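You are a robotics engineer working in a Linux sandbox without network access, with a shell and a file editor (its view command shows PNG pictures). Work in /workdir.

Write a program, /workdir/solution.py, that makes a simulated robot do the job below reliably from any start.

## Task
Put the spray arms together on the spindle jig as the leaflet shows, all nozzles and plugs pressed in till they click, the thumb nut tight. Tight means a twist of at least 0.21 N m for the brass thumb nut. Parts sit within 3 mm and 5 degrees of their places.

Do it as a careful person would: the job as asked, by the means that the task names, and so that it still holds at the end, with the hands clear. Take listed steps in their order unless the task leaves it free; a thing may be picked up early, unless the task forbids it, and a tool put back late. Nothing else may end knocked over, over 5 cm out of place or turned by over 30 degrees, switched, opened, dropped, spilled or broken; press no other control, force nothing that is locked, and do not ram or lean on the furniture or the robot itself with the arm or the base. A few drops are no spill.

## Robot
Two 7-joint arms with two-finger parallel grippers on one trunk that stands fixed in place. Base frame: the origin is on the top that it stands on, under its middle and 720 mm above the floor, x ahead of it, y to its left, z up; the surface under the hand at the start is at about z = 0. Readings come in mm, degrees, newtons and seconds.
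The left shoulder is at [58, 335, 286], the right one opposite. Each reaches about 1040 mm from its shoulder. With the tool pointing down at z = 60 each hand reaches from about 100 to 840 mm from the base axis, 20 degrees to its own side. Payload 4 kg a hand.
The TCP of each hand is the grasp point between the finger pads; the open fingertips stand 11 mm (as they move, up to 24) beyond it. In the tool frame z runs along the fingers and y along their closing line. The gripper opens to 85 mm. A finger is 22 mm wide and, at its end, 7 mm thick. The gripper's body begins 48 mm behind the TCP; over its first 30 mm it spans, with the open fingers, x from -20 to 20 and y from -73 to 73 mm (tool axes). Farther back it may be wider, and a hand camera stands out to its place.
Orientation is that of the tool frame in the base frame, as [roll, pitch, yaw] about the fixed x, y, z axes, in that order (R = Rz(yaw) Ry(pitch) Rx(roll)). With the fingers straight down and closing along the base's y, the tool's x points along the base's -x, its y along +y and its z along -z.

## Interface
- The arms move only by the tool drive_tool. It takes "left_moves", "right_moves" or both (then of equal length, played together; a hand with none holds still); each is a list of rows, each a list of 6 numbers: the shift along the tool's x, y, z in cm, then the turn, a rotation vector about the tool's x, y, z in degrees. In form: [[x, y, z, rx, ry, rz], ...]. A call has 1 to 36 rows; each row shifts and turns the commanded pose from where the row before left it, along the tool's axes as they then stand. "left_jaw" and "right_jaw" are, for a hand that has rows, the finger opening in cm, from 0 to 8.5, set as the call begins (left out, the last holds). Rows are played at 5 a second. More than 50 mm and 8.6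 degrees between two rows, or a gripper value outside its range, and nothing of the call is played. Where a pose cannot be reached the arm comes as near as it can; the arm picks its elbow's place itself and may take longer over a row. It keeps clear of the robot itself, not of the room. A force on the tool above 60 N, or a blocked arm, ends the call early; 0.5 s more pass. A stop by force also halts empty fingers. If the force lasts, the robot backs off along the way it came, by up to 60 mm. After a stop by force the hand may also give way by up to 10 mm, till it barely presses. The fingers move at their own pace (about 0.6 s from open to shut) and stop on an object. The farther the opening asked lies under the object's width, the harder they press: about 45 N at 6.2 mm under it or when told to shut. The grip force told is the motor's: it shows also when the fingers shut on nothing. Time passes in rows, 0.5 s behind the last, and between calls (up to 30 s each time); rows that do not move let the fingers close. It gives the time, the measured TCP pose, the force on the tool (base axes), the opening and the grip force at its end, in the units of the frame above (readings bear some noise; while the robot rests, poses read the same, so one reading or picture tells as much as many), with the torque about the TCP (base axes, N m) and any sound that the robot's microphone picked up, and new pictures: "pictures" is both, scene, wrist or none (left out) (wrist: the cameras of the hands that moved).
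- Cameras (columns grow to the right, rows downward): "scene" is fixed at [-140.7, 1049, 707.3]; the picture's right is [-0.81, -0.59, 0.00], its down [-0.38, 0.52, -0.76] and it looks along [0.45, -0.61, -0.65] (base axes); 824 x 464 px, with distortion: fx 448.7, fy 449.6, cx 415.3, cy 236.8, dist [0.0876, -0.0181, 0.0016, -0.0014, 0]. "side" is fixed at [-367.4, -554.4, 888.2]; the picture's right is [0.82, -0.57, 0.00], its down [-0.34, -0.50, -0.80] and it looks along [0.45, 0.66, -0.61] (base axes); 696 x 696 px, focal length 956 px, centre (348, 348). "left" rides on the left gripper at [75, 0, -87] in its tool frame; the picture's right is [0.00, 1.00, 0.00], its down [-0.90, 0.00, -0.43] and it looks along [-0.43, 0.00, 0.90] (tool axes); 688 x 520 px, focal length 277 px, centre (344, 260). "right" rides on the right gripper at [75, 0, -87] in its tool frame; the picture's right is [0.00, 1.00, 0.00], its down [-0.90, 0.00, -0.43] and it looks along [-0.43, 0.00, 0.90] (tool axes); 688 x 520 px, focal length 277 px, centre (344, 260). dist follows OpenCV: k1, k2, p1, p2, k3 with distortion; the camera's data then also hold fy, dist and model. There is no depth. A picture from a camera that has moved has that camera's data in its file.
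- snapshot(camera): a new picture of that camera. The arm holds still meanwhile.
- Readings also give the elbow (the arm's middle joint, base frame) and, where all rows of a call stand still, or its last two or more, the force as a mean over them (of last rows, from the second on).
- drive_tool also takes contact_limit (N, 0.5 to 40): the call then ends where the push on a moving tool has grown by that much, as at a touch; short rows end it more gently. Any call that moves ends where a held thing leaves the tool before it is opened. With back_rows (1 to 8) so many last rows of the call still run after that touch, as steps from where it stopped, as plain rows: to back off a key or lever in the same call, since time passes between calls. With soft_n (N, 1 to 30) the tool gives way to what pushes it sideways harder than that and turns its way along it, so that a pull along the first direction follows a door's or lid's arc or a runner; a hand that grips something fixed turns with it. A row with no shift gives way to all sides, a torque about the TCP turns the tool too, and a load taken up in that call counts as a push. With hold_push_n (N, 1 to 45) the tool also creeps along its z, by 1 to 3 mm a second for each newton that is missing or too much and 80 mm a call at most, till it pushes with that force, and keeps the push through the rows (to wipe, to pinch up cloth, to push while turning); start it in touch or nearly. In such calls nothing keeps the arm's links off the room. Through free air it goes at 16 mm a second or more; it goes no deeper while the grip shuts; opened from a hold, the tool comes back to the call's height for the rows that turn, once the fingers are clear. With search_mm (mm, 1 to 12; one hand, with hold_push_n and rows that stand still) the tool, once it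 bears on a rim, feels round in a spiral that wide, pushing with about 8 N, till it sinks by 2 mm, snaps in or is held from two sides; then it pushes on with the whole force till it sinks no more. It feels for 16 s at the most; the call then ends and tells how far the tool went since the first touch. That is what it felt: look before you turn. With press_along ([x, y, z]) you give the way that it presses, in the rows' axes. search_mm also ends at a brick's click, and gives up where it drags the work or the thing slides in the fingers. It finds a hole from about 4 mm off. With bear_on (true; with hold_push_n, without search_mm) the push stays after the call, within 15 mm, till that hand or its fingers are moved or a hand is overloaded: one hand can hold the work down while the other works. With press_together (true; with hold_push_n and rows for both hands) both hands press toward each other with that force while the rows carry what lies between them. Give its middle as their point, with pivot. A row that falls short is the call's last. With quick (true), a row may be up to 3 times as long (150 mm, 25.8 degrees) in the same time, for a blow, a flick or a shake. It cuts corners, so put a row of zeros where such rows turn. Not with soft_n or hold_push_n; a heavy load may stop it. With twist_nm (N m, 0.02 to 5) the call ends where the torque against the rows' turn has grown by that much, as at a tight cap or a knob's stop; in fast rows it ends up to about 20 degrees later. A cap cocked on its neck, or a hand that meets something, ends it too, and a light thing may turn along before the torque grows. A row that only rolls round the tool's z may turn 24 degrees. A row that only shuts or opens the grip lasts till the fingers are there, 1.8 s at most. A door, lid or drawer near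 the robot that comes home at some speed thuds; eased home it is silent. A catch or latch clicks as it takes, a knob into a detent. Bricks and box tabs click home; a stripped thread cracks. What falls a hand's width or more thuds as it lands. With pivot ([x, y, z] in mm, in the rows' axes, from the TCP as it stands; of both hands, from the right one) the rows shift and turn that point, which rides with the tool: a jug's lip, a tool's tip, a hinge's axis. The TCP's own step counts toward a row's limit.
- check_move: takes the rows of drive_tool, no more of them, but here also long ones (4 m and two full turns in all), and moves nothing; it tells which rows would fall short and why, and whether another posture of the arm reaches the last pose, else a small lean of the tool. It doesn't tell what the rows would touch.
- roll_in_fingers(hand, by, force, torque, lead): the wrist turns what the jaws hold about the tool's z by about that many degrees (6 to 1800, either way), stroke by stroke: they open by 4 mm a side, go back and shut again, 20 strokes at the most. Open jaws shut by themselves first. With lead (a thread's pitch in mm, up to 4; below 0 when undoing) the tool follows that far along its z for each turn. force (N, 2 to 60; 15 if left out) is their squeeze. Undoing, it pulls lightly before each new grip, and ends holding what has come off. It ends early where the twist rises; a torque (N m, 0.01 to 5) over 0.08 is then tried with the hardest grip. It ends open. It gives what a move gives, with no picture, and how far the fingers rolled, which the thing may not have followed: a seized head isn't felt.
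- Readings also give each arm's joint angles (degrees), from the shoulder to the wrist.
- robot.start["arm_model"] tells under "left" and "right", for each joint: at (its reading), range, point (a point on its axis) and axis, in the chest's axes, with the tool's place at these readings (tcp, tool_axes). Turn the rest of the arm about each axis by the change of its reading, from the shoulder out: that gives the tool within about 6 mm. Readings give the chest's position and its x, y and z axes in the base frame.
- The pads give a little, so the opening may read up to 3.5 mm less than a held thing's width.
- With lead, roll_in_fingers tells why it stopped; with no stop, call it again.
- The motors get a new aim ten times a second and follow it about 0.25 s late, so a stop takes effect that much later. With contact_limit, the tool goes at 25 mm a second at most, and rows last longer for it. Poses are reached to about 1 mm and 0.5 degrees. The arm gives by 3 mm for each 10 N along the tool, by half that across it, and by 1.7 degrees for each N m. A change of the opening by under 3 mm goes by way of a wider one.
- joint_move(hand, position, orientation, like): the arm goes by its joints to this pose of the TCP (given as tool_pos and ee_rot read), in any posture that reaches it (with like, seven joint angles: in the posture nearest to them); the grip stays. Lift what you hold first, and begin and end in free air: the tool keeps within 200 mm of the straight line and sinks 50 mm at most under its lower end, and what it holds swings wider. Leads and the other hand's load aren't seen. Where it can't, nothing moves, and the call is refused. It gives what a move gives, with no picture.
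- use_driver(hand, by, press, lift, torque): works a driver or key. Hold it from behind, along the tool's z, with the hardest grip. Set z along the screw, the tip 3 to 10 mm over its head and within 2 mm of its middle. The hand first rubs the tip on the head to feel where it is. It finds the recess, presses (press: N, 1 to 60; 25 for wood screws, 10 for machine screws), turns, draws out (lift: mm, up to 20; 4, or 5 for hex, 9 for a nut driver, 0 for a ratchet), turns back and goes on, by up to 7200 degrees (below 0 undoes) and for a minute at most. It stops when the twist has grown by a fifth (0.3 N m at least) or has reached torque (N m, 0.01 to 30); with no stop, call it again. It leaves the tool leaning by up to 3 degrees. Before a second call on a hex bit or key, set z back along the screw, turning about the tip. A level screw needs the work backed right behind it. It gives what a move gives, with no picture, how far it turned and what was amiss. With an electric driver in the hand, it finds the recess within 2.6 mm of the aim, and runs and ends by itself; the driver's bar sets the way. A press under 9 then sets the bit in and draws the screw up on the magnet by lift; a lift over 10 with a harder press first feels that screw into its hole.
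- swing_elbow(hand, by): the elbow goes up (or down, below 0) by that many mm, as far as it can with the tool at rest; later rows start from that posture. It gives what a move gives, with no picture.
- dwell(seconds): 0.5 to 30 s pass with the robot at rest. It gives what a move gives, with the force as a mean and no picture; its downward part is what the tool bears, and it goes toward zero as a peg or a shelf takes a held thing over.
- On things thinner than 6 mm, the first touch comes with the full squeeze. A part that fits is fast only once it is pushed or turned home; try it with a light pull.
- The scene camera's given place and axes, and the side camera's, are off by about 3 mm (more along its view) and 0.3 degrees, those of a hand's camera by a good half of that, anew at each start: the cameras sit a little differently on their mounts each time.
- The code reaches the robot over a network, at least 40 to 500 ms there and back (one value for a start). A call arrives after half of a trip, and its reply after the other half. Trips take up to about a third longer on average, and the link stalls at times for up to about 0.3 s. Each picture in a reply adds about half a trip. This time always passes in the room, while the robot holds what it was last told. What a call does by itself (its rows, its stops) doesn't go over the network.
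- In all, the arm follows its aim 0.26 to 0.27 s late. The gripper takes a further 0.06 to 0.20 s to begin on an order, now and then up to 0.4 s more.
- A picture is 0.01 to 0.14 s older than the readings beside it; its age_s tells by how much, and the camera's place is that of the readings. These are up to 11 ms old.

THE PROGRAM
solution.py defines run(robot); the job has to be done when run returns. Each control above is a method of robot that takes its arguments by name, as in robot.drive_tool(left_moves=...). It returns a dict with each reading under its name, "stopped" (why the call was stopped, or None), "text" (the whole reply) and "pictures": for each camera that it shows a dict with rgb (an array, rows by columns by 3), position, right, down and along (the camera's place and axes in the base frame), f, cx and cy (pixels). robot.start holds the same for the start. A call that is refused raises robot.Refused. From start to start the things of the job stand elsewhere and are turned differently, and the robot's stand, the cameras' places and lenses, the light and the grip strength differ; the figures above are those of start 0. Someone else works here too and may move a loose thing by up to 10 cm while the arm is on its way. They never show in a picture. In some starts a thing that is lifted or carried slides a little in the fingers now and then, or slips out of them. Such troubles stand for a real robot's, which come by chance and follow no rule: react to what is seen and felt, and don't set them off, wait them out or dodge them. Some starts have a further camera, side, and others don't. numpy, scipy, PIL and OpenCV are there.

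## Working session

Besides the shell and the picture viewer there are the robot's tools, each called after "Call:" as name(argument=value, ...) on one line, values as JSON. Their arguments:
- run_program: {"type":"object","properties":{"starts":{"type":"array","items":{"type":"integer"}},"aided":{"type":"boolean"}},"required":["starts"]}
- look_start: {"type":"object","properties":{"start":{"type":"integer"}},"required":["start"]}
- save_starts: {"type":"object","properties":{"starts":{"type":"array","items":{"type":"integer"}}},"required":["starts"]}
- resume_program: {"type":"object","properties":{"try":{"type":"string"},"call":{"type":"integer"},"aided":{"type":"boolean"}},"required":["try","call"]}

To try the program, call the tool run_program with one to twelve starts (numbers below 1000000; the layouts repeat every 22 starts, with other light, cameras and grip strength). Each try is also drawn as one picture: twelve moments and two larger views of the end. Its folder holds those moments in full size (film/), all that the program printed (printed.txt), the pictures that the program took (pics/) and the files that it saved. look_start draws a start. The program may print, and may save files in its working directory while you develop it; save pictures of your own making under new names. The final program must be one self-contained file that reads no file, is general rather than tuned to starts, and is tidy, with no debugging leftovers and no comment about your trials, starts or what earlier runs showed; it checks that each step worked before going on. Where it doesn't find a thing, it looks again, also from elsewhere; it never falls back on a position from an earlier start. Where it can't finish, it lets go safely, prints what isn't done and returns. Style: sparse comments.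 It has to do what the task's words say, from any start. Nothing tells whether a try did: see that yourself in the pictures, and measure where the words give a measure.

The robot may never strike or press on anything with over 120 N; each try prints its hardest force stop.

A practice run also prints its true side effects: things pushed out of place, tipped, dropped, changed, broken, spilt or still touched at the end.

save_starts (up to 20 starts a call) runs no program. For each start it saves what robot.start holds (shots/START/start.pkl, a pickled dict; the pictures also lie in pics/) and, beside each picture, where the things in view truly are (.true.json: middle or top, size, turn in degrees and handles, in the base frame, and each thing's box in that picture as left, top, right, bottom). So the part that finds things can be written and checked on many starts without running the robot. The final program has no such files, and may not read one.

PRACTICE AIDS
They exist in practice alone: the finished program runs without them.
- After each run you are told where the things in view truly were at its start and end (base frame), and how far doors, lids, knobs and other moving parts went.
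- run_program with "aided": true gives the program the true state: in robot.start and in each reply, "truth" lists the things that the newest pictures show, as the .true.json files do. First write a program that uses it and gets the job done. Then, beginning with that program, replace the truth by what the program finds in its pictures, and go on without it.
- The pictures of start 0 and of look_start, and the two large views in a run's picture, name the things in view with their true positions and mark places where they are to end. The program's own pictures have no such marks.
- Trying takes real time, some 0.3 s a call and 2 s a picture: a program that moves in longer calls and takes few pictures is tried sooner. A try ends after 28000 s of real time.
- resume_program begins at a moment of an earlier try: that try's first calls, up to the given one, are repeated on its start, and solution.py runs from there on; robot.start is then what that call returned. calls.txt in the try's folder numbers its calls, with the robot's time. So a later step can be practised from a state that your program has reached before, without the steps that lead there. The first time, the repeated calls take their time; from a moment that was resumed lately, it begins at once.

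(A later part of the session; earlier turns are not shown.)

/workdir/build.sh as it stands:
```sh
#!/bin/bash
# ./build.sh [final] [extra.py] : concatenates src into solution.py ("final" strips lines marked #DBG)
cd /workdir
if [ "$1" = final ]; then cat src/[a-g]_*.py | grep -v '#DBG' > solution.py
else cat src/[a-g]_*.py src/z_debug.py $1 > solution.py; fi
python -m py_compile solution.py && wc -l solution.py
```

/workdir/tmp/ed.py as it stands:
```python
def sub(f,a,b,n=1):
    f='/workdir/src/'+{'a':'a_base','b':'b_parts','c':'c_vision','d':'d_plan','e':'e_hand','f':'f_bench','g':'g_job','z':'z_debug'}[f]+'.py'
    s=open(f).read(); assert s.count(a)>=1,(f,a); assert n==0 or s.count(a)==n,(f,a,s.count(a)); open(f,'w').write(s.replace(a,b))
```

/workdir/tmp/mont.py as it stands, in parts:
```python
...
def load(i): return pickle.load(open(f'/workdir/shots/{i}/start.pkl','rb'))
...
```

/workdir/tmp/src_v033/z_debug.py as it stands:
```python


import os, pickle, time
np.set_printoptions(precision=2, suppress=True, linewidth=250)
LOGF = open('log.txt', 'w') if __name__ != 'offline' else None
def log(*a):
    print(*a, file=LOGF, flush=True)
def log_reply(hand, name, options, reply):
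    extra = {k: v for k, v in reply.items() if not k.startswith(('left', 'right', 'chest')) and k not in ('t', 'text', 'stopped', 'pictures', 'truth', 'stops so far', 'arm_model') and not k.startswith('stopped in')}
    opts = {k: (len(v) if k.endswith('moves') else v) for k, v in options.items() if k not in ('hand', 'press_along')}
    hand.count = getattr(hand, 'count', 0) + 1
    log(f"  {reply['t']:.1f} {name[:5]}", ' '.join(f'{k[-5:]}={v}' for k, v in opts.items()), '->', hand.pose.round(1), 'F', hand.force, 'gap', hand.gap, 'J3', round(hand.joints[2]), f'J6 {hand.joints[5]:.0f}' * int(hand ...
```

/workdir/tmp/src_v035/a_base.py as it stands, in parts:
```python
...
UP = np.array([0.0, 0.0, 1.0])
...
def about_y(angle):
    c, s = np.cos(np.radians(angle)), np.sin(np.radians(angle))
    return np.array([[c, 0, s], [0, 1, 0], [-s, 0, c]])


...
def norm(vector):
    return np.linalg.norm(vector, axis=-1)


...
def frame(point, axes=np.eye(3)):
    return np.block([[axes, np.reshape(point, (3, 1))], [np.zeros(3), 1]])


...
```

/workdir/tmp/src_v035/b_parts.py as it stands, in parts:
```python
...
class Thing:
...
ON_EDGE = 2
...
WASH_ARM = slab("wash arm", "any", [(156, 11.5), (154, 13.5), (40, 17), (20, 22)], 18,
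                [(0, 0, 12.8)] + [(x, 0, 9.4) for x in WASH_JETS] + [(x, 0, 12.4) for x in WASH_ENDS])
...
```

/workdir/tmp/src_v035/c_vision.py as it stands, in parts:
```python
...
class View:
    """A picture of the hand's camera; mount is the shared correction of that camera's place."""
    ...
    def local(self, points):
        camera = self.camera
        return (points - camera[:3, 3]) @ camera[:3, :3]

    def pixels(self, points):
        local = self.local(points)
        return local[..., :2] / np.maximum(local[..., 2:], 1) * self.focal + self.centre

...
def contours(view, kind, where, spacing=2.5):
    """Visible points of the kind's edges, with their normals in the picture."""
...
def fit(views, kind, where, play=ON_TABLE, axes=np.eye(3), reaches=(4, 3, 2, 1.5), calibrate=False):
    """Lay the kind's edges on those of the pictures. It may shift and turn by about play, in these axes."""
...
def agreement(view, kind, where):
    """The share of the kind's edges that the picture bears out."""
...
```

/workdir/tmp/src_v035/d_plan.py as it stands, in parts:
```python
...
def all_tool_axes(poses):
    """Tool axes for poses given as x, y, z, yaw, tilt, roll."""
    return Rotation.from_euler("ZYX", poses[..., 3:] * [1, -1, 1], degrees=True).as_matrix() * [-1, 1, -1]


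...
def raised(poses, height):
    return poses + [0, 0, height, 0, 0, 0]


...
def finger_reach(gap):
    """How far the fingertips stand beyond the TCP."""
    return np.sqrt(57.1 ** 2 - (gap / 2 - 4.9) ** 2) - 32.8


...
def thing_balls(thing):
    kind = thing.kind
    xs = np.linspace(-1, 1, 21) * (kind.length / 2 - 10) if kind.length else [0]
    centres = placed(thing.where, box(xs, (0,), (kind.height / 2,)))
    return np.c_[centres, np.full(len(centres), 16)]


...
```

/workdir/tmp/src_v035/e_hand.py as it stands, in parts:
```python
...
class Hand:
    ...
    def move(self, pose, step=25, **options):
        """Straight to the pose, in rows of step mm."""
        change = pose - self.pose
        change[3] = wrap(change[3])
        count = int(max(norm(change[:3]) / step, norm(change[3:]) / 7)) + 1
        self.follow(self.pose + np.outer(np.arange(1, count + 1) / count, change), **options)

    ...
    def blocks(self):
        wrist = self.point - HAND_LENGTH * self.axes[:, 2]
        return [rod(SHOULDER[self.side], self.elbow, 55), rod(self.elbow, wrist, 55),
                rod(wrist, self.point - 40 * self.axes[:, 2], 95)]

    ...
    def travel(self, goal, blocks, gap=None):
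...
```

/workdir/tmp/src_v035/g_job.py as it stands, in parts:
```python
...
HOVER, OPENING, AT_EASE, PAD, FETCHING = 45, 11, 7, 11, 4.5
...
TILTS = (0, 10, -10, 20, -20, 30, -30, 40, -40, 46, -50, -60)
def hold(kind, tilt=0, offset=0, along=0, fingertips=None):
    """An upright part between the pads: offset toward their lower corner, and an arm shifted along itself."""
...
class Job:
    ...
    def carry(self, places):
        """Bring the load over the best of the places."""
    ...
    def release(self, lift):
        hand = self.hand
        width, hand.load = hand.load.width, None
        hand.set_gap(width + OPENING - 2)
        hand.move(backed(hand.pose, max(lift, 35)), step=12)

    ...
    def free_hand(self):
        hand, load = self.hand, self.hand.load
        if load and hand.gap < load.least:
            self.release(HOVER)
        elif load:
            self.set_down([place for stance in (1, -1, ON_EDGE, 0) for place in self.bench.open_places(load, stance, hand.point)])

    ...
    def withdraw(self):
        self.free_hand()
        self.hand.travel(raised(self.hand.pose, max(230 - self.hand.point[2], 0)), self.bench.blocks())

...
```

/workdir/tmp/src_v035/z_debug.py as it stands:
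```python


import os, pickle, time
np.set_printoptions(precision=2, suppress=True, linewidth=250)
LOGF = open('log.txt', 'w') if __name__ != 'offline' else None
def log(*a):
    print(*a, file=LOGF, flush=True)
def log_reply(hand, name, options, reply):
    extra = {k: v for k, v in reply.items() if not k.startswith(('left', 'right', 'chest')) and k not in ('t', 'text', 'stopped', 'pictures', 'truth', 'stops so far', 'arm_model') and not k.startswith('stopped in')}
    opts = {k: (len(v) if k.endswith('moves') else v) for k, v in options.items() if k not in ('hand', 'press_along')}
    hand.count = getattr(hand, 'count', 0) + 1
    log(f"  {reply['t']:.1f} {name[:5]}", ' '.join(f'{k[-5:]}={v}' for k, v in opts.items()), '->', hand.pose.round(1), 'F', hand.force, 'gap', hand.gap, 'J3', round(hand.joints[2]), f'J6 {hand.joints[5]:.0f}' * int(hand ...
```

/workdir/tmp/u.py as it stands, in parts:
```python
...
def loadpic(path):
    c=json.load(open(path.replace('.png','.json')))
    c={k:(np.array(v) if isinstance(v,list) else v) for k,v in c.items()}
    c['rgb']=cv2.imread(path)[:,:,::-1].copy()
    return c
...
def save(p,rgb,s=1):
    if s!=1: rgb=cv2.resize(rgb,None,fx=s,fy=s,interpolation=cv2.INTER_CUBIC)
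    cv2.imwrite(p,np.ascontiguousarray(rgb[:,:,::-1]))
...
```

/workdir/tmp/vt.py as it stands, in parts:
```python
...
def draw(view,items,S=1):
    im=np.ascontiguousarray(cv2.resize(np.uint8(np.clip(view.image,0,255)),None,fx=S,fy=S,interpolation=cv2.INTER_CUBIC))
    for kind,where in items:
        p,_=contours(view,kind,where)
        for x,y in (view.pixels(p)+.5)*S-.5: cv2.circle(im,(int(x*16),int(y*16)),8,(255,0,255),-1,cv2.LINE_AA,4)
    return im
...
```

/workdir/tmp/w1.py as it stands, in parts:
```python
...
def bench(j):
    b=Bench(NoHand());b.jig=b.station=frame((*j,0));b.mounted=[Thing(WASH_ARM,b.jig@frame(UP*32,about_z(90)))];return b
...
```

```bash
cd /workdir/tmp && cat > h1.py <<'E'
from vt import *
import vt
mount=np.array([0.57,0.55,-2.08,-0.04,-0.11,0.07])
def shows(self, points, near):
    depth = self.local(points)[..., 2]
    whole = np.clip(np.rint(self.pixels(points)), 0, np.array(self.sight.shape[::-1]) - 1).astype(int)
    return (depth > near) & (depth < self.sight[whole[..., 1], whole[..., 0]])
ims=[]
for near in (20,40,55,70):
  View.shows=lambda s,p:shows(s,p,near)
  for n,pose in (('072',[345.3,264.8,161.6,89.9,40,-0.1]),('132',[345.9,276.3,161.3,-89.9,40.3,-0.5])):
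    v=View(loadpic(f'/workdir/runs/035_start1/pics/{n}_left.png'),43.9,mount)
    pose=np.array(pose);axes=all_tool_axes(pose);W=frame(pose[:3],axes);load=hold(WASH_ARM,40,6)
    pads=UP*(finger_reach(43.9)-5)
    swung=[W@frame(pads,about_y(a))@frame(-pads)@load.where for a in range(-48,49,8)]
    fits=[fit([v],load.kind,w,[2,1,2,1e-3,10,1e-3],axes,(6,4,3,2,1.5)) for w in swung]
    sc,w=max(((agreement(v,load.kind,w),w) for w in fits),key=first)
    seen=replace(load,where=np.linalg.inv(W)@w)
    print(near,n,round(sc,2),seen.middle-load.middle,norm(thing_balls(seen)-thing_balls(load)).max().round(1),len(contours(v,load.kind,w)[0]))
    if near==55: ims.append(draw(v,[(load.kind,w)]))
save('a.png',np.hstack(ims))
E
python h1.py
```

```text
20 072 0.22 [-0.76  0.42  2.76] 3.2 350
20 132 0.19 [ 1.2   0.23 -2.15] 19.3 273
40 072 0.29 [-1.58  0.06  3.99] 4.9 236
40 132 0.21 [-0.28  0.68 -1.03] 22.0 153
55 072 0.36 [-0.92 -0.14 -1.97] 23.3 94
55 132 0.34 [-0.12  0.39 -1.22] 22.1 93
70 072 0.36 [-0.99 -0.08 -1.99] 23.5 90
70 132 0.35 [-0.31 -0.28 -1.25] 22.7 90
```

View /workdir/tmp/a.png

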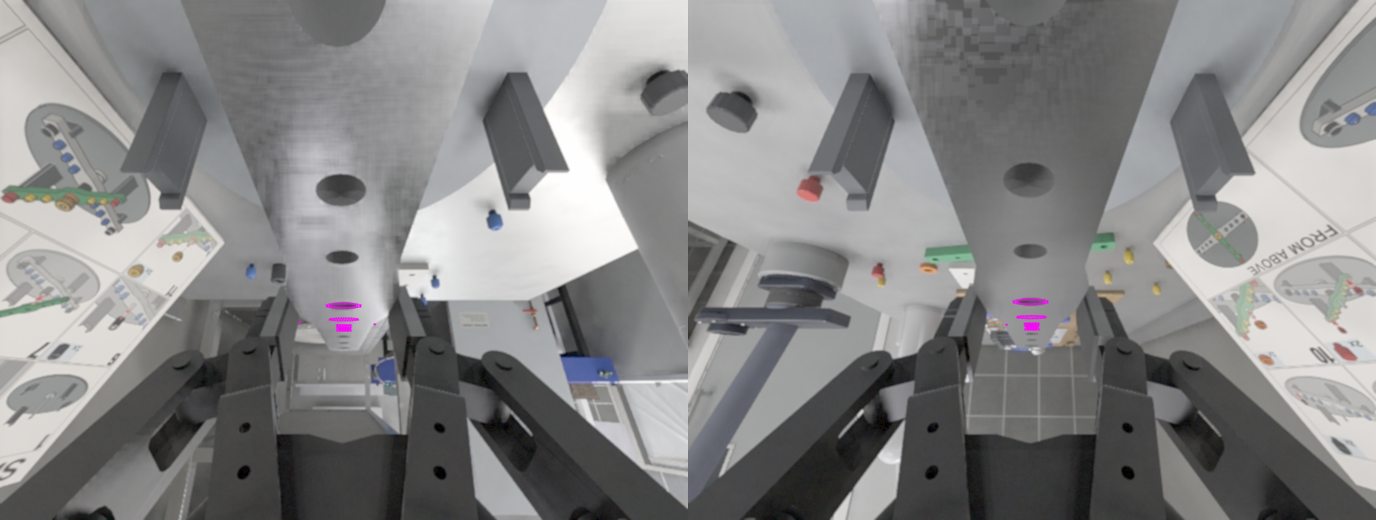

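```bash
cd /workdir/tmp && cat > e36.py <<'E'
from ed import sub
sub('e','''        """Measure anew how a long load lies between the pads, in which it may slide or swing."""
''','''        """Measure anew how a long load lies between the pads, in which it may slide or swing."""
        if norm(thing_balls(self.load)[:, :3] - CAMERA).min() < TOO_NEAR:
            return False
''')
sub('e','''STILL = [0.0] * 6
''','''STILL = [0.0] * 6
CAMERA, TOO_NEAR = np.array([75.0, 0, -87]), 45
''')
sub('f','''CAMERA = np.array([75.0, 0, -87])
''','')
sub('g','''        for tilt in TILTS:
            offset = min(6, 0.24 * abs(tilt))
            handicap = 0.04 * abs(tilt) + abs(along) * (0.25 if kind is WASH_ARM else 0.09)
''','''        for tilt in [tilt for tilt in TILTS if tilt <= 40 or not kind.length]:
            offset = min(6, 0.24 * abs(tilt))
            handicap = 0.04 * abs(tilt) + abs(along) * (0.25 if kind is WASH_ARM else 0.09)
''')
sub('g','''        pose, place = self.carry(places)
        hand.move(raised(pose, 6), step=5, contact_limit=3)
        if not hand.stopped:
            hand.move(raised(pose, -9), step=1, contact_limit=2)
        self.release(HOVER)
        if (part := Thing(kind, place)).stance == ON_EDGE:
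''','''        pose, place = self.carry([frame(3 * UP) @ place for place in places])
        hand.move(raised(pose, 3), step=5, contact_limit=3)
        if not hand.stopped:
            hand.move(raised(pose, -12), step=1, contact_limit=2)
        self.release(HOVER)
        if (part := Thing(kind, frame(-3 * UP) @ place)).stance == ON_EDGE:
''')
sub('g','''    def withdraw(self):
        self.free_hand()
        self.hand.travel(raised(self.hand.pose, max(230 - self.hand.point[2], 0)), self.bench.blocks())
''','''    def withdraw(self):
        hand = self.hand
        with suppress(Trouble):
            self.free_hand()
        if hand.load:
            with suppress(Trouble):
                hand.move(raised(hand.pose, -hand.point[2]), step=3, contact_limit=2)
            self.release(HOVER)
        hand.travel(raised(hand.pose, max(230 - hand.point[2], 0)), self.bench.blocks())
''')
sub('g','''            start = raised(hand.pose, -1.5)
''','''            start = raised(hand.pose, -2.5)
''')
E
python e36.py && cd .. && ./build.sh && cd tmp && cat p1.py | head -40
```

```text
1756 solution.py
from vt import *
L=pickle.load(open('/workdir/tmp/layouts22.pkl','rb'))
K={(k.name,k.length):k for k in SET}
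def job(jig,things):
    j=Job.__new__(Job);j.tried=[];j.hand=NoHand();j.hand.pose=np.array([400,50,270,-210,-12.,0]);b=j.bench=Bench(j.hand);b.jig=b.station=jig;b.loose=things;b.search_near=lambda *a:None
    return j,b
def dry(jig,things,paths=True):
    j,b=job(jig,things)
    out=[]
    for kind in STEPS:
        for _ in range(SET[kind]):
          for rep in range(3):
            ts=[t for t in b.loose if t.kind is kind]
            if not ts:
                b.mounted.append(Thing(kind,j.seats(kind)[0]));break
            LOG.clear()
            try: thing,load,pose,places=j.plan(ts)
            except ValueError as e:
                out.append(f'!!{kind.name} {ts[0].middle.round()}');b.mounted.append(Thing(kind,j.seats(kind)[0]));break
            room=LOG[-1][4];note=' RELAY'*bool(places)
            if paths and find_path('left',j.hand.pose,backed(pose,HOVER),hand_balls(load.width+OPENING),b.blocks()) is None: note+=' NOPATH1'
            j.hand.pose=backed(pose,HOVER);b.loose.remove(thing)
            r2,p2,seat=j.easiest(load,places or j.seats(kind));lift=lift_over(kind,seat)
            if paths and find_path('left',j.hand.pose,raised(p2,lift),np.r_[hand_balls(load.width),thing_balls(load)],b.blocks()) is None: note+=' NOPATH2'
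            j.hand.pose=raised(p2,max(lift,35))
            if room<5 or note: out.append(f'{kind.name.replace(" ","")[:7]}{thing.middle[:2].round()} t{pose[4]:.0f} r{room:.1f}{note}')
            if places: b.loose.append(Thing(kind,seat))
            else: b.mounted.append(Thing(kind,seat));break
    return out
if __name__=='__main__':
  for s in sorted(L)[int(sys.argv[1])::2]:
    jig,ts=L[s]
    t0=time.time();o=dry(jig,[Thing(K[n,l],w) for n,l,w in ts]);print(s,round(time.time()-t0),'; '.join(o),flush=True)
```

```bash
cd /workdir/tmp && cp -r ../src src_v036 && (python p1.py 0 > o0.txt & python p1.py 1 > o1.txt; wait); cat o0.txt o1.txt | cut -c1-250
```

```text
0 6 
2 4 
4 5 
6 5 
8 7 
10 5 
12 5 
14 4 
16 6 smallen[139. 355.] t46 r3.1 RELAY
18 8 
20 9 rinseno[23. 82.] t46 r3.4
1 5 
3 4 
5 5 
7 9 washnoz[107. 382.] t40 r6.5 RELAY
9 11 
11 4 
13 5 
15 5 
17 4 
19 5 
21 12 
```

Call:
run_program(starts=[100,101,102,103,104,105,106,107,108,109,110,111])

```text
start 100: the program ran to its end; ended at 933 s after 359 calls; force stops 0; side effects: none; picture: runs/036_start100/film.png
truly, at the start (base frame, mm): wash arm middle [339.0, 608.0, 9.0], turned -4.0 degrees; rinse arm middle [319.0, 169.0, 8.0], turned 3.0 degrees; bearing bush middle [593.0, 630.0, 6.0], turned -12.0 degrees; spacer sleeve middle [540.0, 640.0, 14.0], turned -55.0 degrees; thrust ring middle [582.0, 30.0, 5.0], turned -39.0 degrees; wash nozzle middle [231.0, 808.0, 12.0], turned 106.0 degrees; wash nozzle middle [345.0, 807.0, 12.0], turned -73.0 degrees; wash nozzle middle [67.0, 677.0, 12.0], turned 132.0 degrees; large end plug middle [414.0, 823.0, 12.0], turned -16.0 degrees; wash nozzle middle [126.0, 679.0, 12.0], turned -135.0 degrees; wash nozzle middle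 [622.0, 728.0, 12.0], turned 114.0 degrees; wash nozzle middle [123.0, 453.0, 12.0], turned 115.0 degrees; large end plug middle [426.0, 764.0, 12.0], turned -22.0 degrees; rinse nozzle middle [420.0, 113.0, 12.0], turned 88.0 degrees; small end plug middle [491.0, 75.0, 12.0], turned -26.0 degrees; small end plug middle [168.0, 66.0, 12.0], turned 135.0 degrees
truly, at the end (base frame, mm): wash arm middle [345.0, 370.0, 41.0], turned 90.0 degrees; rinse arm middle [345.0, 370.0, 85.0], turned 0.0 degrees; bearing bush middle [345.0, 370.0, 26.0], turned -88.0 degrees; spacer sleeve middle [346.0, 370.0, 64.0], turned -97.0 degrees; thrust ring middle [344.0, 370.0, 97.0], turned -56.0 degrees; wash nozzle middle [345.0, 420.0, 53.0], turned 46.0 degrees; wash nozzle middle [345.0, 449.0, 53.0], turned -78.0 degrees; wash nozzle middle [345.0, 291.0, 53.0], turned 75.0 degrees; large end plug middle [344.0, 510.0, 53.0], turned -5.0 degrees; wash nozzle middle [346.0, 262.0, 53.0], turned 171.0 degrees; wash nozzle middle [345.0, 478.0, 53.0], turned 93.0 degrees; wash nozzle middle [345.0, 320.0, 53.0], turned 27.0 degrees; large end plug middle [346.0, 230.0, 53.0], turned -22.0 degrees; rinse nozzle middle [430.0, 370.0, 96.0], turned -175.0 degrees; small end plug middle [225.0, 369.0, 96.0], turned 14.0 degrees; small end plug middle [465.0, 370.0, 96.0], turned 158.0 degrees
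The spray arms are assembled and the thumb nut is tight.

start 101: the program ran to its end; ended at 873 s after 364 calls; force stops 0; side effects: none; picture: runs/036_start101/film.png
truly, at the start (base frame, mm): wash arm middle [341.0, 500.0, 9.0], turned -7.0 degrees; rinse arm middle [351.0, 66.0, 8.0], turned -1.0 degrees; bearing bush middle [552.0, 670.0, 6.0], turned -21.0 degrees; spacer sleeve middle [383.0, 724.0, 14.0], turned -151.0 degrees; thrust ring middle [412.0, -61.0, 5.0], turned -66.0 degrees; wash nozzle middle [255.0, 694.0, 12.0], turned -49.0 degrees; wash nozzle middle [137.0, 247.0, 12.0], turned 68.0 degrees; wash nozzle middle [137.0, 345.0, 12.0], turned -101.0 degrees; large end plug middle [141.0, 722.0, 12.0], turned -64.0 degrees; wash nozzle middle [150.0, 670.0, 12.0], turned -1.0 degrees; wash nozzle middle [249.0, 744.0, 12.0], turned -85.0 degrees; wash nozzle middle [536.0, 524.0, 12.0], turned 177.0 degrees; large end plug middle [439.0, 659.0, 12.0], turned 115.0 degrees; rinse nozzle middle [165.0, 149.0, 12.0], turned 107.0 degrees; small end plug middle [126.0, 68.0, 12.0], turned -87.0 degrees; small end plug middle [175.0, 210.0, 12.0], turned 94.0 degrees
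truly, at the end (base frame, mm): wash arm middle [345.0, 270.0, 41.0], turned -90.0 degrees; rinse arm middle [345.0, 270.0, 85.0], turned 180.0 degrees; bearing bush middle [345.0, 270.0, 26.0], turned -129.0 degrees; spacer sleeve middle [345.0, 270.0, 64.0], turned 131.0 degrees; thrust ring middle [346.0, 270.0, 97.0], turned 5.0 degrees; wash nozzle middle [345.0, 220.0, 53.0], turned -50.0 degrees; wash nozzle middle [345.0, 349.0, 53.0], turned 31.0 degrees; wash nozzle middle [345.0, 320.0, 53.0], turned -55.0 degrees; large end plug middle [345.0, 410.0, 53.0], turned -72.0 degrees; wash nozzle middle [345.0, 378.0, 53.0], turned -131.0 degrees; wash nozzle middle [346.0, 191.0, 53.0], turned -95.0 degrees; wash nozzle middle [346.0, 162.0, 53.0], turned 176.0 degrees; large end plug middle [346.0, 130.0, 53.0], turned 104.0 degrees; rinse nozzle middle [260.0, 271.0, 96.0], turned 124.0 degrees; small end plug middle [465.0, 269.0, 96.0], turned -87.0 degrees; small end plug middle [225.0, 271.0, 96.0], turned 105.0 degrees
the small end plug was not where it had been seen
The spray arms are assembled and the thumb nut is tight.

start 102: the program ran to its end; ended at 955 s after 385 calls; force stops 0; side effects: none; picture: runs/036_start102/film.png
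truly, at the start (base frame, mm): wash arm middle [329.0, 596.0, 9.0], turned -1.0 degrees; rinse arm middle [327.0, 141.0, 8.0], turned -7.0 degrees; bearing bush middle [157.0, 791.0, 6.0], turned -93.0 degrees; spacer sleeve middle [473.0, 816.0, 14.0], turned -179.0 degrees; thrust ring middle [395.0, -28.0, 5.0], turned -90.0 degrees; wash nozzle middle [158.0, 372.0, 12.0], turned 86.0 degrees; wash nozzle middle [579.0, 708.0, 12.0], turned -124.0 degrees; wash nozzle middle [631.0, 699.0, 12.0], turned -68.0 degrees; large end plug middle [468.0, 697.0, 12.0], turned 0.0 degrees; wash nozzle middle [142.0, 471.0, 12.0], turned 87.0 degrees; wash nozzle middle [180.0, 543.0, 12.0], turned 17.0 degrees; wash nozzle middle [177.0, 690.0, 12.0], turned 86.0 degrees; large end plug middle [75.0, 707.0, 12.0], turned 63.0 degrees; rinse nozzle middle [182.0, 304.0, 12.0], turned -120.0 degrees; small end plug middle [177.0, 210.0, 12.0], turned -53.0 degrees; small end plug middle [577.0, 50.0, 12.0], turned 28.0 degrees
truly, at the end (base frame, mm): wash arm middle [345.0, 371.0, 41.0], turned 90.0 degrees; rinse arm middle [346.0, 370.0, 85.0], turned 0.0 degrees; bearing bush middle [345.0, 370.0, 26.0], turned -132.0 degrees; spacer sleeve middle [344.0, 370.0, 64.0], turned 165.0 degrees; thrust ring middle [345.0, 371.0, 97.0], turned -73.0 degrees; wash nozzle middle [345.0, 321.0, 53.0], turned 8.0 degrees; wash nozzle middle [345.0, 450.0, 53.0], turned -65.0 degrees; wash nozzle middle [344.0, 479.0, 53.0], turned -15.0 degrees; large end plug middle [345.0, 511.0, 54.0], turned -36.0 degrees; wash nozzle middle [345.0, 292.0, 53.0], turned 102.0 degrees; wash nozzle middle [346.0, 263.0, 53.0], turned 48.0 degrees; wash nozzle middle [345.0, 421.0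, 53.0], turned -18.0 degrees; large end plug middle [346.0, 231.0, 53.0], turned 56.0 degrees; rinse nozzle middle [261.0, 370.0, 95.0], turned -113.0 degrees; small end plug middle [226.0, 369.0, 95.0], turned -59.0 degrees; small end plug middle [466.0, 370.0, 95.0], turned 94.0 degrees
the large end plug slipped out of the fingers
The spray arms are assembled and the thumb nut is tight.

start 103: the program ran to its end; ended at 982 s after 420 calls; force stops 0; side effects: none; picture: runs/036_start103/film.png
truly, at the start (base frame, mm): wash arm middle [328.0, 476.0, 9.0], turned -1.0 degrees; rinse arm middle [332.0, 37.0, 8.0], turned -1.0 degrees; bearing bush middle [494.0, 581.0, 6.0], turned -53.0 degrees; spacer sleeve middle [361.0, 702.0, 14.0], turned 129.0 degrees; thrust ring middle [391.0, -41.0, 5.0], turned 179.0 degrees; wash nozzle middle [175.0, 609.0, 12.0], turned 99.0 degrees; wash nozzle middle [297.0, 713.0, 12.0], turned 125.0 degrees; wash nozzle middle [406.0, 717.0, 12.0], turned -126.0 degrees; large end plug middle [438.0, 559.0, 12.0], turned -169.0 degrees; wash nozzle middle [118.0, 461.0, 12.0], turned 20.0 degrees; wash nozzle middle [132.0, 631.0, 12.0], turned -121.0 degrees; wash nozzle middle [409.0, 675.0, 12.0], turned -178.0 degrees; large end plug middle [65.0, 570.0, 12.0], turned 79.0 degrees; rinse nozzle middle [148.0, 113.0, 12.0], turned 51.0 degrees; small end plug middle [543.0, -56.0, 12.0], turned -27.0 degrees; small end plug middle [90.0, 56.0, 12.0], turned -119.0 degrees
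truly, at the end (base frame, mm): wash arm middle [345.0, 270.0, 41.0], turned -90.0 degrees; rinse arm middle [345.0, 270.0, 85.0], turned -180.0 degrees; bearing bush middle [345.0, 270.0, 26.0], turned -134.0 degrees; spacer sleeve middle [345.0, 270.0, 64.0], turned 126.0 degrees; thrust ring middle [344.0, 270.0, 97.0], turned -110.0 degrees; wash nozzle middle [344.0, 191.0, 53.0], turned -11.0 degrees; wash nozzle middle [346.0, 378.0, 53.0], turned 35.0 degrees; wash nozzle middle [344.0, 162.0, 53.0], turned 80.0 degrees; large end plug middle [344.0, 130.0, 53.0], turned 71.0 degrees; wash nozzle middle [345.0, 320.0, 53.0], turned 34.0 degrees; wash nozzle middle [346.0, 349.0, 53.0], turned -169.0 degrees; wash nozzle middle [345.0, 220.0, 53.0], turned 179.0 degrees; large end plug middle [346.0, 410.0, 53.0], turned 83.0 degrees; rinse nozzle middle [260.0, 269.0, 95.0], turned 67.0 degrees; small end plug middle [466.0, 271.0, 96.0], turned 22.0 degrees; small end plug middle [225.0, 269.0, 95.0], turned -152.0 degrees
the wash nozzle slipped out of the fingers
the wash nozzle slipped out of the fingers
The spray arms are assembled and the thumb nut is tight.

start 104: the program ran to its end; ended at 1167 s after 473 calls; force stops 0; side effects: none; picture: runs/036_start104/film.png
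truly, at the start (base frame, mm): wash arm middle [350.0, 592.0, 9.0], turned -2.0 degrees; rinse arm middle [353.0, 155.0, 8.0], turned 5.0 degrees; bearing bush middle [448.0, 732.0, 6.0], turned 135.0 degrees; spacer sleeve middle [438.0, 661.0, 14.0], turned 103.0 degrees; thrust ring middle [477.0, 81.0, 5.0], turned 87.0 degrees; wash nozzle middle [482.0, 680.0, 12.0], turned 12.0 degrees; wash nozzle middle [499.0, 812.0, 12.0], turned -110.0 degrees; wash nozzle middle [402.0, 826.0, 12.0], turned -92.0 degrees; large end plug middle [117.0, 748.0, 12.0], turned -133.0 degrees; wash nozzle middle [567.0, 697.0, 12.0], turned 48.0 degrees; wash nozzle middle [351.0, 835.0, 12.0], turned 98.0 degrees; wash nozzle middle [87.0, 510.0, 12.0], turned -11.0 degrees; large end plug middle [153.0, 624.0, 12.0], turned -140.0 degrees; rinse nozzle middle [171.0, 303.0, 12.0], turned -120.0 degrees; small end plug middle [160.0, 13.0, 12.0], turned -4.0 degrees; small end plug middle [139.0, 355.0, 12.0], turned 179.0 degrees
truly, at the end (base frame, mm): wash arm middle [345.0, 370.0, 41.0], turned -90.0 degrees; rinse arm middle [345.0, 370.0, 85.0], turned 0.0 degrees; bearing bush middle [345.0, 369.0, 26.0], turned 134.0 degrees; spacer sleeve middle [346.0, 370.0, 64.0], turned 63.0 degrees; thrust ring middle [346.0, 370.0, 97.0], turned 85.0 degrees; wash nozzle middle [345.0, 320.0, 53.0], turned -71.0 degrees; wash nozzle middle [346.0, 478.0, 53.0], turned -144.0 degrees; wash nozzle middle [345.0, 262.0, 53.0], turned -126.0 degrees; large end plug middle [345.0, 230.0, 53.0], turned -140.0 degrees; wash nozzle middle [346.0, 449.0, 53.0], turned 75.0 degrees; wash nozzle middle [345.0, 291.0, 53.0], turned 17.0 degrees; wash nozzle middle [345.0, 420.0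, 53.0], turned 4.0 degrees; large end plug middle [346.0, 510.0, 53.0], turned 2.0 degrees; rinse nozzle middle [260.0, 371.0, 96.0], turned -107.0 degrees; small end plug middle [225.0, 371.0, 95.0], turned -24.0 degrees; small end plug middle [465.0, 370.0, 96.0], turned -137.0 degrees
the wash arm slipped out of the fingers
the wash arm was not where it had been seen
the large end plug slipped out of the fingers
the rinse arm was not where it had been seen
The spray arms are assembled and the thumb nut is tight.

start 105: the program ran to its end; ended at 1142 s after 528 calls; force stops 0; side effects: none; picture: runs/036_start105/film.png
truly, at the start (base frame, mm): wash arm middle [350.0, 592.0, 9.0], turned -2.0 degrees; rinse arm middle [348.0, 140.0, 8.0], turned -4.0 degrees; bearing bush middle [455.0, 725.0, 6.0], turned -134.0 degrees; spacer sleeve middle [150.0, 562.0, 14.0], turned -79.0 degrees; thrust ring middle [450.0, 21.0, 5.0], turned 112.0 degrees; wash nozzle middle [350.0, 825.0, 12.0], turned 89.0 degrees; wash nozzle middle [87.0, 576.0, 12.0], turned -106.0 degrees; wash nozzle middle [475.0, 788.0, 12.0], turned -167.0 degrees; large end plug middle [83.0, 755.0, 12.0], turned -45.0 degrees; wash nozzle middle [583.0, 672.0, 12.0], turned 84.0 degrees; wash nozzle middle [301.0, 786.0, 12.0], turned 37.0 degrees; wash nozzle middle [234.0, 802.0, 12.0], turned -41.0 degrees; large end plug middle [176.0, 456.0, 12.0], turned 91.0 degrees; rinse nozzle middle [134.0, 154.0, 12.0], turned 166.0 degrees; small end plug middle [173.0, 314.0, 12.0], turned 143.0 degrees; small end plug middle [92.0, 35.0, 12.0], turned 69.0 degrees
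truly, at the end (base frame, mm): wash arm middle [345.0, 370.0, 41.0], turned 90.0 degrees; rinse arm middle [345.0, 370.0, 85.0], turned 0.0 degrees; bearing bush middle [345.0, 369.0, 26.0], turned 119.0 degrees; spacer sleeve middle [345.0, 370.0, 64.0], turned -129.0 degrees; thrust ring middle [345.0, 369.0, 97.0], turned 134.0 degrees; wash nozzle middle [345.0, 420.0, 53.0], turned 100.0 degrees; wash nozzle middle [345.0, 320.0, 53.0], turned -13.0 degrees; wash nozzle middle [344.0, 449.0, 53.0], turned 143.0 degrees; large end plug middle [344.0, 510.0, 53.0], turned -126.0 degrees; wash nozzle middle [344.0, 478.0, 53.0], turned 20.0 degrees; wash nozzle middle [346.0, 262.0, 53.0], turned -91.0 degrees; wash nozzle middle [345.0, 291.0, 53.0], turned -146.0 degrees; large end plug middle [346.0, 230.0, 53.0], turned 106.0 degrees; rinse nozzle middle [293.0, 369.0, 96.0], turned 177.0 degrees; small end plug middle [225.0, 369.0, 96.0], turned 154.0 degrees; small end plug middle [465.0, 370.0, 95.0], turned -165.0 degrees
the wash arm slipped out of the fingers
the wash arm was not where it had been seen
the wash nozzle was not where it had been seen
the wash nozzle slipped out of the fingers
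the wash nozzle was not where it had been seen
The spray arms are assembled and the thumb nut is tight.

start 106: the program ran to its end; ended at 931 s after 397 calls; force stops 0; side effects: none; picture: runs/036_start106/film.png
truly, at the start (base frame, mm): wash arm middle [225.0, 547.0, 9.0], turned 3.0 degrees; rinse arm middle [288.0, 117.0, 8.0], turned -3.0 degrees; bearing bush middle [482.0, 737.0, 6.0], turned -60.0 degrees; spacer sleeve middle [532.0, 573.0, 14.0], turned 25.0 degrees; thrust ring middle [521.0, 26.0, 5.0], turned 151.0 degrees; wash nozzle middle [582.0, 563.0, 12.0], turned -170.0 degrees; wash nozzle middle [83.0, 722.0, 12.0], turned -161.0 degrees; wash nozzle middle [391.0, 622.0, 12.0], turned -84.0 degrees; large end plug middle [427.0, 687.0, 12.0], turned -8.0 degrees; wash nozzle middle [392.0, 757.0, 12.0], turned 126.0 degrees; wash nozzle middle [106.0, 647.0, 12.0], turned 113.0 degrees; wash nozzle middle [157.0, 774.0, 12.0], turned 87.0 degrees; large end plug middle [309.0, 755.0, 12.0], turned 104.0 degrees; rinse nozzle middle [472.0, -40.0, 12.0], turned -147.0 degrees; small end plug middle [236.0, 61.0, 12.0], turned -96.0 degrees; small end plug middle [108.0, 93.0, 12.0], turned 160.0 degrees
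truly, at the end (base frame, mm): wash arm middle [296.0, 320.0, 41.0], turned 90.0 degrees; rinse arm middle [295.0, 319.0, 85.0], turned 0.0 degrees; bearing bush middle [295.0, 320.0, 26.0], turned -31.0 degrees; spacer sleeve middle [295.0, 321.0, 64.0], turned -45.0 degrees; thrust ring middle [296.0, 320.0, 97.0], turned 129.0 degrees; wash nozzle middle [295.0, 399.0, 53.0], turned -173.0 degrees; wash nozzle middle [295.0, 428.0, 53.0], turned -167.0 degrees; wash nozzle middle [295.0, 370.0, 53.0], turned -98.0 degrees; large end plug middle [296.0, 180.0, 53.0], turned -117.0 degrees; wash nozzle middle [296.0, 270.0, 53.0], turned -108.0 degrees; wash nozzle middle [296.0, 241.0, 53.0], turned 38.0 degrees; wash nozzle middle [296.0, 212.0, 53.0], turned 23.0 degrees; large end plug middle [295.0, 460.0, 53.0], turned 116.0 degrees; rinse nozzle middle [243.0, 319.0, 95.0], turned -38.0 degrees; small end plug middle [175.0, 319.0, 96.0], turned -47.0 degrees; small end plug middle [416.0, 319.0, 96.0], turned -158.0 degrees
the small end plug was not where it had been seen
the thumb nut was not where it had been seen
The spray arms are assembled and the thumb nut is tight.

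start 107: the program ran to its end; ended at 884 s after 364 calls; force stops 0; side effects: none; picture: runs/036_start107/film.png
truly, at the start (base frame, mm): wash arm middle [258.0, 561.0, 9.0], turned -1.0 degrees; rinse arm middle [350.0, 102.0, 8.0], turned 2.0 degrees; bearing bush middle [654.0, 710.0, 6.0], turned 69.0 degrees; spacer sleeve middle [472.0, 764.0, 14.0], turned 80.0 degrees; thrust ring middle [75.0, 74.0, 5.0], turned -108.0 degrees; wash nozzle middle [181.0, 717.0, 12.0], turned 16.0 degrees; wash nozzle middle [428.0, 765.0, 12.0], turned 109.0 degrees; wash nozzle middle [155.0, 644.0, 12.0], turned -142.0 degrees; large end plug middle [541.0, 651.0, 12.0], turned 107.0 degrees; wash nozzle middle [481.0, 683.0, 12.0], turned 83.0 degrees; wash nozzle middle [230.0, 766.0, 12.0], turned 64.0 degrees; wash nozzle middle [608.0, 571.0, 12.0], turned -15.0 degrees; large end plug middle [486.0, 581.0, 12.0], turned -157.0 degrees; rinse nozzle middle [108.0, 250.0, 12.0], turned 75.0 degrees; small end plug middle [468.0, -23.0, 12.0], turned 1.0 degrees; small end plug middle [76.0, 180.0, 12.0], turned 40.0 degrees
truly, at the end (base frame, mm): wash arm middle [345.0, 320.0, 41.0], turned -90.0 degrees; rinse arm middle [346.0, 320.0, 85.0], turned 0.0 degrees; bearing bush middle [345.0, 320.0, 26.0], turned -23.0 degrees; spacer sleeve middle [345.0, 320.0, 64.0], turned -1.0 degrees; thrust ring middle [344.0, 320.0, 97.0], turned -124.0 degrees; wash nozzle middle [345.0, 270.0, 53.0], turned -65.0 degrees; wash nozzle middle [345.0, 428.0, 53.0], turned 107.0 degrees; wash nozzle middle [345.0, 370.0, 53.0], turned 151.0 degrees; large end plug middle [346.0, 180.0, 53.0], turned 25.0 degrees; wash nozzle middle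 [346.0, 241.0, 53.0], turned 59.0 degrees; wash nozzle middle [345.0, 399.0, 53.0], turned 52.0 degrees; wash nozzle middle [346.0, 212.0, 53.0], turned -94.0 degrees; large end plug middle [345.0, 460.0, 53.0], turned -134.0 degrees; rinse nozzle middle [261.0, 320.0, 96.0], turned 77.0 degrees; small end plug middle [466.0, 321.0, 96.0], turned 75.0 degrees; small end plug middle [225.0, 320.0, 96.0], turned 35.0 degrees
the small end plug was not where it had been seen
The spray arms are assembled and the thumb nut is tight.

start 108: the program ran to its end; ended at 890 s after 365 calls; force stops 0; side effects: none; picture: runs/036_start108/film.png
truly, at the start (base frame, mm): wash arm middle [299.0, 627.0, 9.0], turned 0.0 degrees; rinse arm middle [294.0, 219.0, 8.0], turned 2.0 degrees; bearing bush middle [205.0, 852.0, 6.0], turned -108.0 degrees; spacer sleeve middle [396.0, 755.0, 14.0], turned -42.0 degrees; thrust ring middle [491.0, 107.0, 5.0], turned -78.0 degrees; wash nozzle middle [470.0, 879.0, 12.0], turned 27.0 degrees; wash nozzle middle [159.0, 835.0, 12.0], turned 158.0 degrees; wash nozzle middle [510.0, 703.0, 12.0], turned -65.0 degrees; large end plug middle [462.0, 769.0, 12.0], turned 72.0 degrees; wash nozzle middle [47.0, 739.0, 12.0], turned -88.0 degrees; wash nozzle middle [103.0, 560.0, 12.0], turned -76.0 degrees; wash nozzle middle [425.0, 833.0, 12.0], turned 108.0 degrees; large end plug middle [36.0, 623.0, 12.0], turned -141.0 degrees; rinse nozzle middle [22.0, 81.0, 12.0], turned 88.0 degrees; small end plug middle [495.0, 43.0, 12.0], turned -49.0 degrees; small end plug middle [58.0, 104.0, 12.0], turned -110.0 degrees
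truly, at the end (base frame, mm): wash arm middle [295.0, 419.0, 41.0], turned 90.0 degrees; rinse arm middle [295.0, 420.0, 85.0], turned 0.0 degrees; bearing bush middle [295.0, 420.0, 26.0], turned -10.0 degrees; spacer sleeve middle [295.0, 420.0, 64.0], turned -77.0 degrees; thrust ring middle [296.0, 420.0, 97.0], turned -75.0 degrees; wash nozzle middle [295.0, 369.0, 53.0], turned -68.0 degrees; wash nozzle middle [295.0, 498.0, 53.0], turned 158.0 degrees; wash nozzle middle [295.0, 527.0, 53.0], turned -5.0 degrees; large end plug middle [296.0, 279.0, 53.0], turned -29.0 degrees; wash nozzle middle [295.0, 469.0, 53.0], turned 156.0 degrees; wash nozzle middle [296.0, 340.0, 53.0], turned -133.0 degrees; wash nozzle middle [296.0, 311.0, 53.0], turned -7.0 degrees; large end plug middle [295.0, 559.0, 53.0], turned 153.0 degrees; rinse nozzle middle [243.0, 420.0, 96.0], turned 163.0 degrees; small end plug middle [175.0, 420.0, 95.0], turned 19.0 degrees; small end plug middle [415.0, 421.0, 95.0], turned -91.0 degrees
The spray arms are assembled and the thumb nut is tight.

start 109: the program ran to its end; ended at 1200 s after 444 calls; force stops 0; side effects: none; picture: runs/036_start109/film.png
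truly, at the start (base frame, mm): wash arm middle [288.0, 542.0, 9.0], turned -1.0 degrees; rinse arm middle [275.0, 85.0, 8.0], turned -2.0 degrees; bearing bush middle [384.0, 644.0, 6.0], turned 65.0 degrees; spacer sleeve middle [467.0, 771.0, 14.0], turned 104.0 degrees; thrust ring middle [492.0, 63.0, 5.0], turned -70.0 degrees; wash nozzle middle [-18.0, 427.0, 12.0], turned 110.0 degrees; wash nozzle middle [98.0, 581.0, 12.0], turned 100.0 degrees; wash nozzle middle [279.0, 761.0, 12.0], turned 70.0 degrees; large end plug middle [389.0, 749.0, 12.0], turned -28.0 degrees; wash nozzle middle [247.0, 706.0, 16.0], turned 0.0 degrees; wash nozzle middle [101.0, 510.0, 12.0], turned -106.0 degrees; wash nozzle middle [603.0, 698.0, 12.0], turned -164.0 degrees; large end plug middle [531.0, 646.0, 12.0], turned 25.0 degrees; rinse nozzle middle [131.0, 228.0, 12.0], turned -69.0 degrees; small end plug middle [78.0, 247.0, 12.0], turned -29.0 degrees; small end plug middle [-26.0, 138.0, 12.0], turned 142.0 degrees
truly, at the end (base frame, mm): wash arm middle [277.0, 318.0, 41.0], turned -90.0 degrees; rinse arm middle [278.0, 318.0, 85.0], turned 0.0 degrees; bearing bush middle [277.0, 318.0, 26.0], turned -16.0 degrees; spacer sleeve middle [277.0, 318.0, 64.0], turned 123.0 degrees; thrust ring middle [277.0, 317.0, 97.0], turned 2.0 degrees; wash nozzle middle [278.0, 368.0, 53.0], turned 50.0 degrees; wash nozzle middle [277.0, 239.0, 53.0], turned -49.0 degrees; wash nozzle middle [278.0, 397.0, 53.0], turned 159.0 degrees; large end plug middle [278.0, 458.0, 53.0], turned 2.0 degrees; wash nozzle middle [278.0, 426.0, 53.0], turned 2.0 degrees; wash nozzle middle [277.0, 268.0, 53.0], turned -170.0 degrees; wash nozzle middle [277.0, 210.0, 53.0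], turned 100.0 degrees; large end plug middle [277.0, 178.0, 54.0], turned -110.0 degrees; rinse nozzle middle [226.0, 318.0, 96.0], turned 17.0 degrees; small end plug middle [158.0, 319.0, 96.0], turned -31.0 degrees; small end plug middle [398.0, 317.0, 96.0], turned -84.0 degrees
the wash arm was not where it had been seen
the wash arm hangs askew in the fingers
the wash arm was not where it had been seen
The spray arms are assembled and the thumb nut is tight.

start 110: the program ran to its end; ended at 962 s after 368 calls; force stops 0; side effects: none; picture: runs/036_start110/film.png
truly, at the start (base frame, mm): wash arm middle [205.0, 538.0, 9.0], turned 4.0 degrees; rinse arm middle [298.0, 86.0, 8.0], turned -8.0 degrees; bearing bush middle [541.0, 581.0, 6.0], turned -140.0 degrees; spacer sleeve middle [609.0, 636.0, 14.0], turned -97.0 degrees; thrust ring middle [385.0, 10.0, 5.0], turned 40.0 degrees; wash nozzle middle [49.0, 638.0, 12.0], turned -171.0 degrees; wash nozzle middle [478.0, 579.0, 12.0], turned 77.0 degrees; wash nozzle middle [537.0, 737.0, 12.0], turned 3.0 degrees; large end plug middle [429.0, 641.0, 12.0], turned -106.0 degrees; wash nozzle middle [118.0, 695.0, 12.0], turned -39.0 degrees; wash nozzle middle [77.0, 744.0, 12.0], turned 91.0 degrees; wash nozzle middle [306.0, 774.0, 12.0], turned 154.0 degrees; large end plug middle [372.0, 741.0, 12.0], turned 174.0 degrees; rinse nozzle middle [343.0, -10.0, 12.0], turned 90.0 degrees; small end plug middle [73.0, -42.0, 12.0], turned 66.0 degrees; small end plug middle [479.0, 47.0, 12.0], turned -89.0 degrees
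truly, at the end (base frame, mm): wash arm middle [295.0, 319.0, 41.0], turned 90.0 degrees; rinse arm middle [296.0, 320.0, 85.0], turned 0.0 degrees; bearing bush middle [295.0, 319.0, 26.0], turned 176.0 degrees; spacer sleeve middle [295.0, 320.0, 64.0], turned 164.0 degrees; thrust ring middle [295.0, 321.0, 97.0], turned 64.0 degrees; wash nozzle middle [295.0, 240.0, 53.0], turned -27.0 degrees; wash nozzle middle [295.0, 369.0, 53.0], turned 97.0 degrees; wash nozzle middle [295.0, 398.0, 53.0], turned 150.0 degrees; large end plug middle [296.0, 459.0, 53.0], turned -88.0 degrees; wash nozzle middle [296.0, 427.0, 53.0], turned -46.0 degrees; wash nozzle middle [295.0, 211.0, 53.0], turned 27.0 degrees; wash nozzle middle [295.0, 269.0, 53.0], turned 127.0 degrees; large end plug middle [294.0, 179.0, 53.0], turned 16.0 degrees; rinse nozzle middle [348.0, 320.0, 95.0], turned 125.0 degrees; small end plug middle [176.0, 319.0, 96.0], turned 110.0 degrees; small end plug middle [416.0, 320.0, 96.0], turned -45.0 degrees
the thumb nut was not where it had been seen
The spray arms are assembled and the thumb nut is tight.

start 111: the program ran to its end; ended at 978 s after 379 calls; force stops 0; side effects: none; picture: runs/036_start111/film.png
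truly, at the start (base frame, mm): wash arm middle [334.0, 494.0, 9.0], turned -5.0 degrees; rinse arm middle [321.0, 45.0, 8.0], turned 11.0 degrees; bearing bush middle [471.0, 629.0, 6.0], turned 165.0 degrees; spacer sleeve middle [453.0, 570.0, 14.0], turned -18.0 degrees; thrust ring middle [171.0, -35.0, 5.0], turned -89.0 degrees; wash nozzle middle [263.0, 699.0, 12.0], turned -146.0 degrees; wash nozzle middle [179.0, 721.0, 12.0], turned -153.0 degrees; wash nozzle middle [496.0, 563.0, 12.0], turned -54.0 degrees; large end plug middle [144.0, 263.0, 12.0], turned -104.0 degrees; wash nozzle middle [399.0, 709.0, 12.0], turned 175.0 degrees; wash nozzle middle [178.0, 413.0, 12.0], turned -125.0 degrees; wash nozzle middle [185.0, 612.0, 12.0], turned 164.0 degrees; large end plug middle [326.0, 686.0, 12.0], turned 55.0 degrees; rinse nozzle middle [580.0, -111.0, 12.0], turned -39.0 degrees; small end plug middle [136.0, 182.0, 12.0], turned -16.0 degrees; small end plug middle [94.0, -26.0, 12.0], turned 166.0 degrees
truly, at the end (base frame, mm): wash arm middle [345.0, 270.0, 41.0], turned -90.0 degrees; rinse arm middle [345.0, 270.0, 85.0], turned -180.0 degrees; bearing bush middle [345.0, 270.0, 26.0], turned 51.0 degrees; spacer sleeve middle [345.0, 270.0, 64.0], turned -27.0 degrees; thrust ring middle [345.0, 271.0, 97.0], turned -78.0 degrees; wash nozzle middle [345.0, 220.0, 53.0], turned -156.0 degrees; wash nozzle middle [346.0, 378.0, 53.0], turned 157.0 degrees; wash nozzle middle [345.0, 191.0, 53.0], turned -56.0 degrees; large end plug middle [346.0, 409.0, 54.0], turned -78.0 degrees; wash nozzle middle [344.0, 162.0, 53.0], turned 145.0 degrees; wash nozzle middle [345.0, 320.0, 53.0], turned -93.0 degrees; wash nozzle middle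 [346.0, 349.0, 53.0], turned 48.0 degrees; large end plug middle [344.0, 130.0, 53.0], turned 11.0 degrees; rinse nozzle middle [430.0, 271.0, 96.0], turned 66.0 degrees; small end plug middle [225.0, 270.0, 95.0], turned -8.0 degrees; small end plug middle [465.0, 270.0, 96.0], turned 39.0 degrees
the large end plug was not where it had been seen
The spray arms are assembled and the thumb nut is tight.
```

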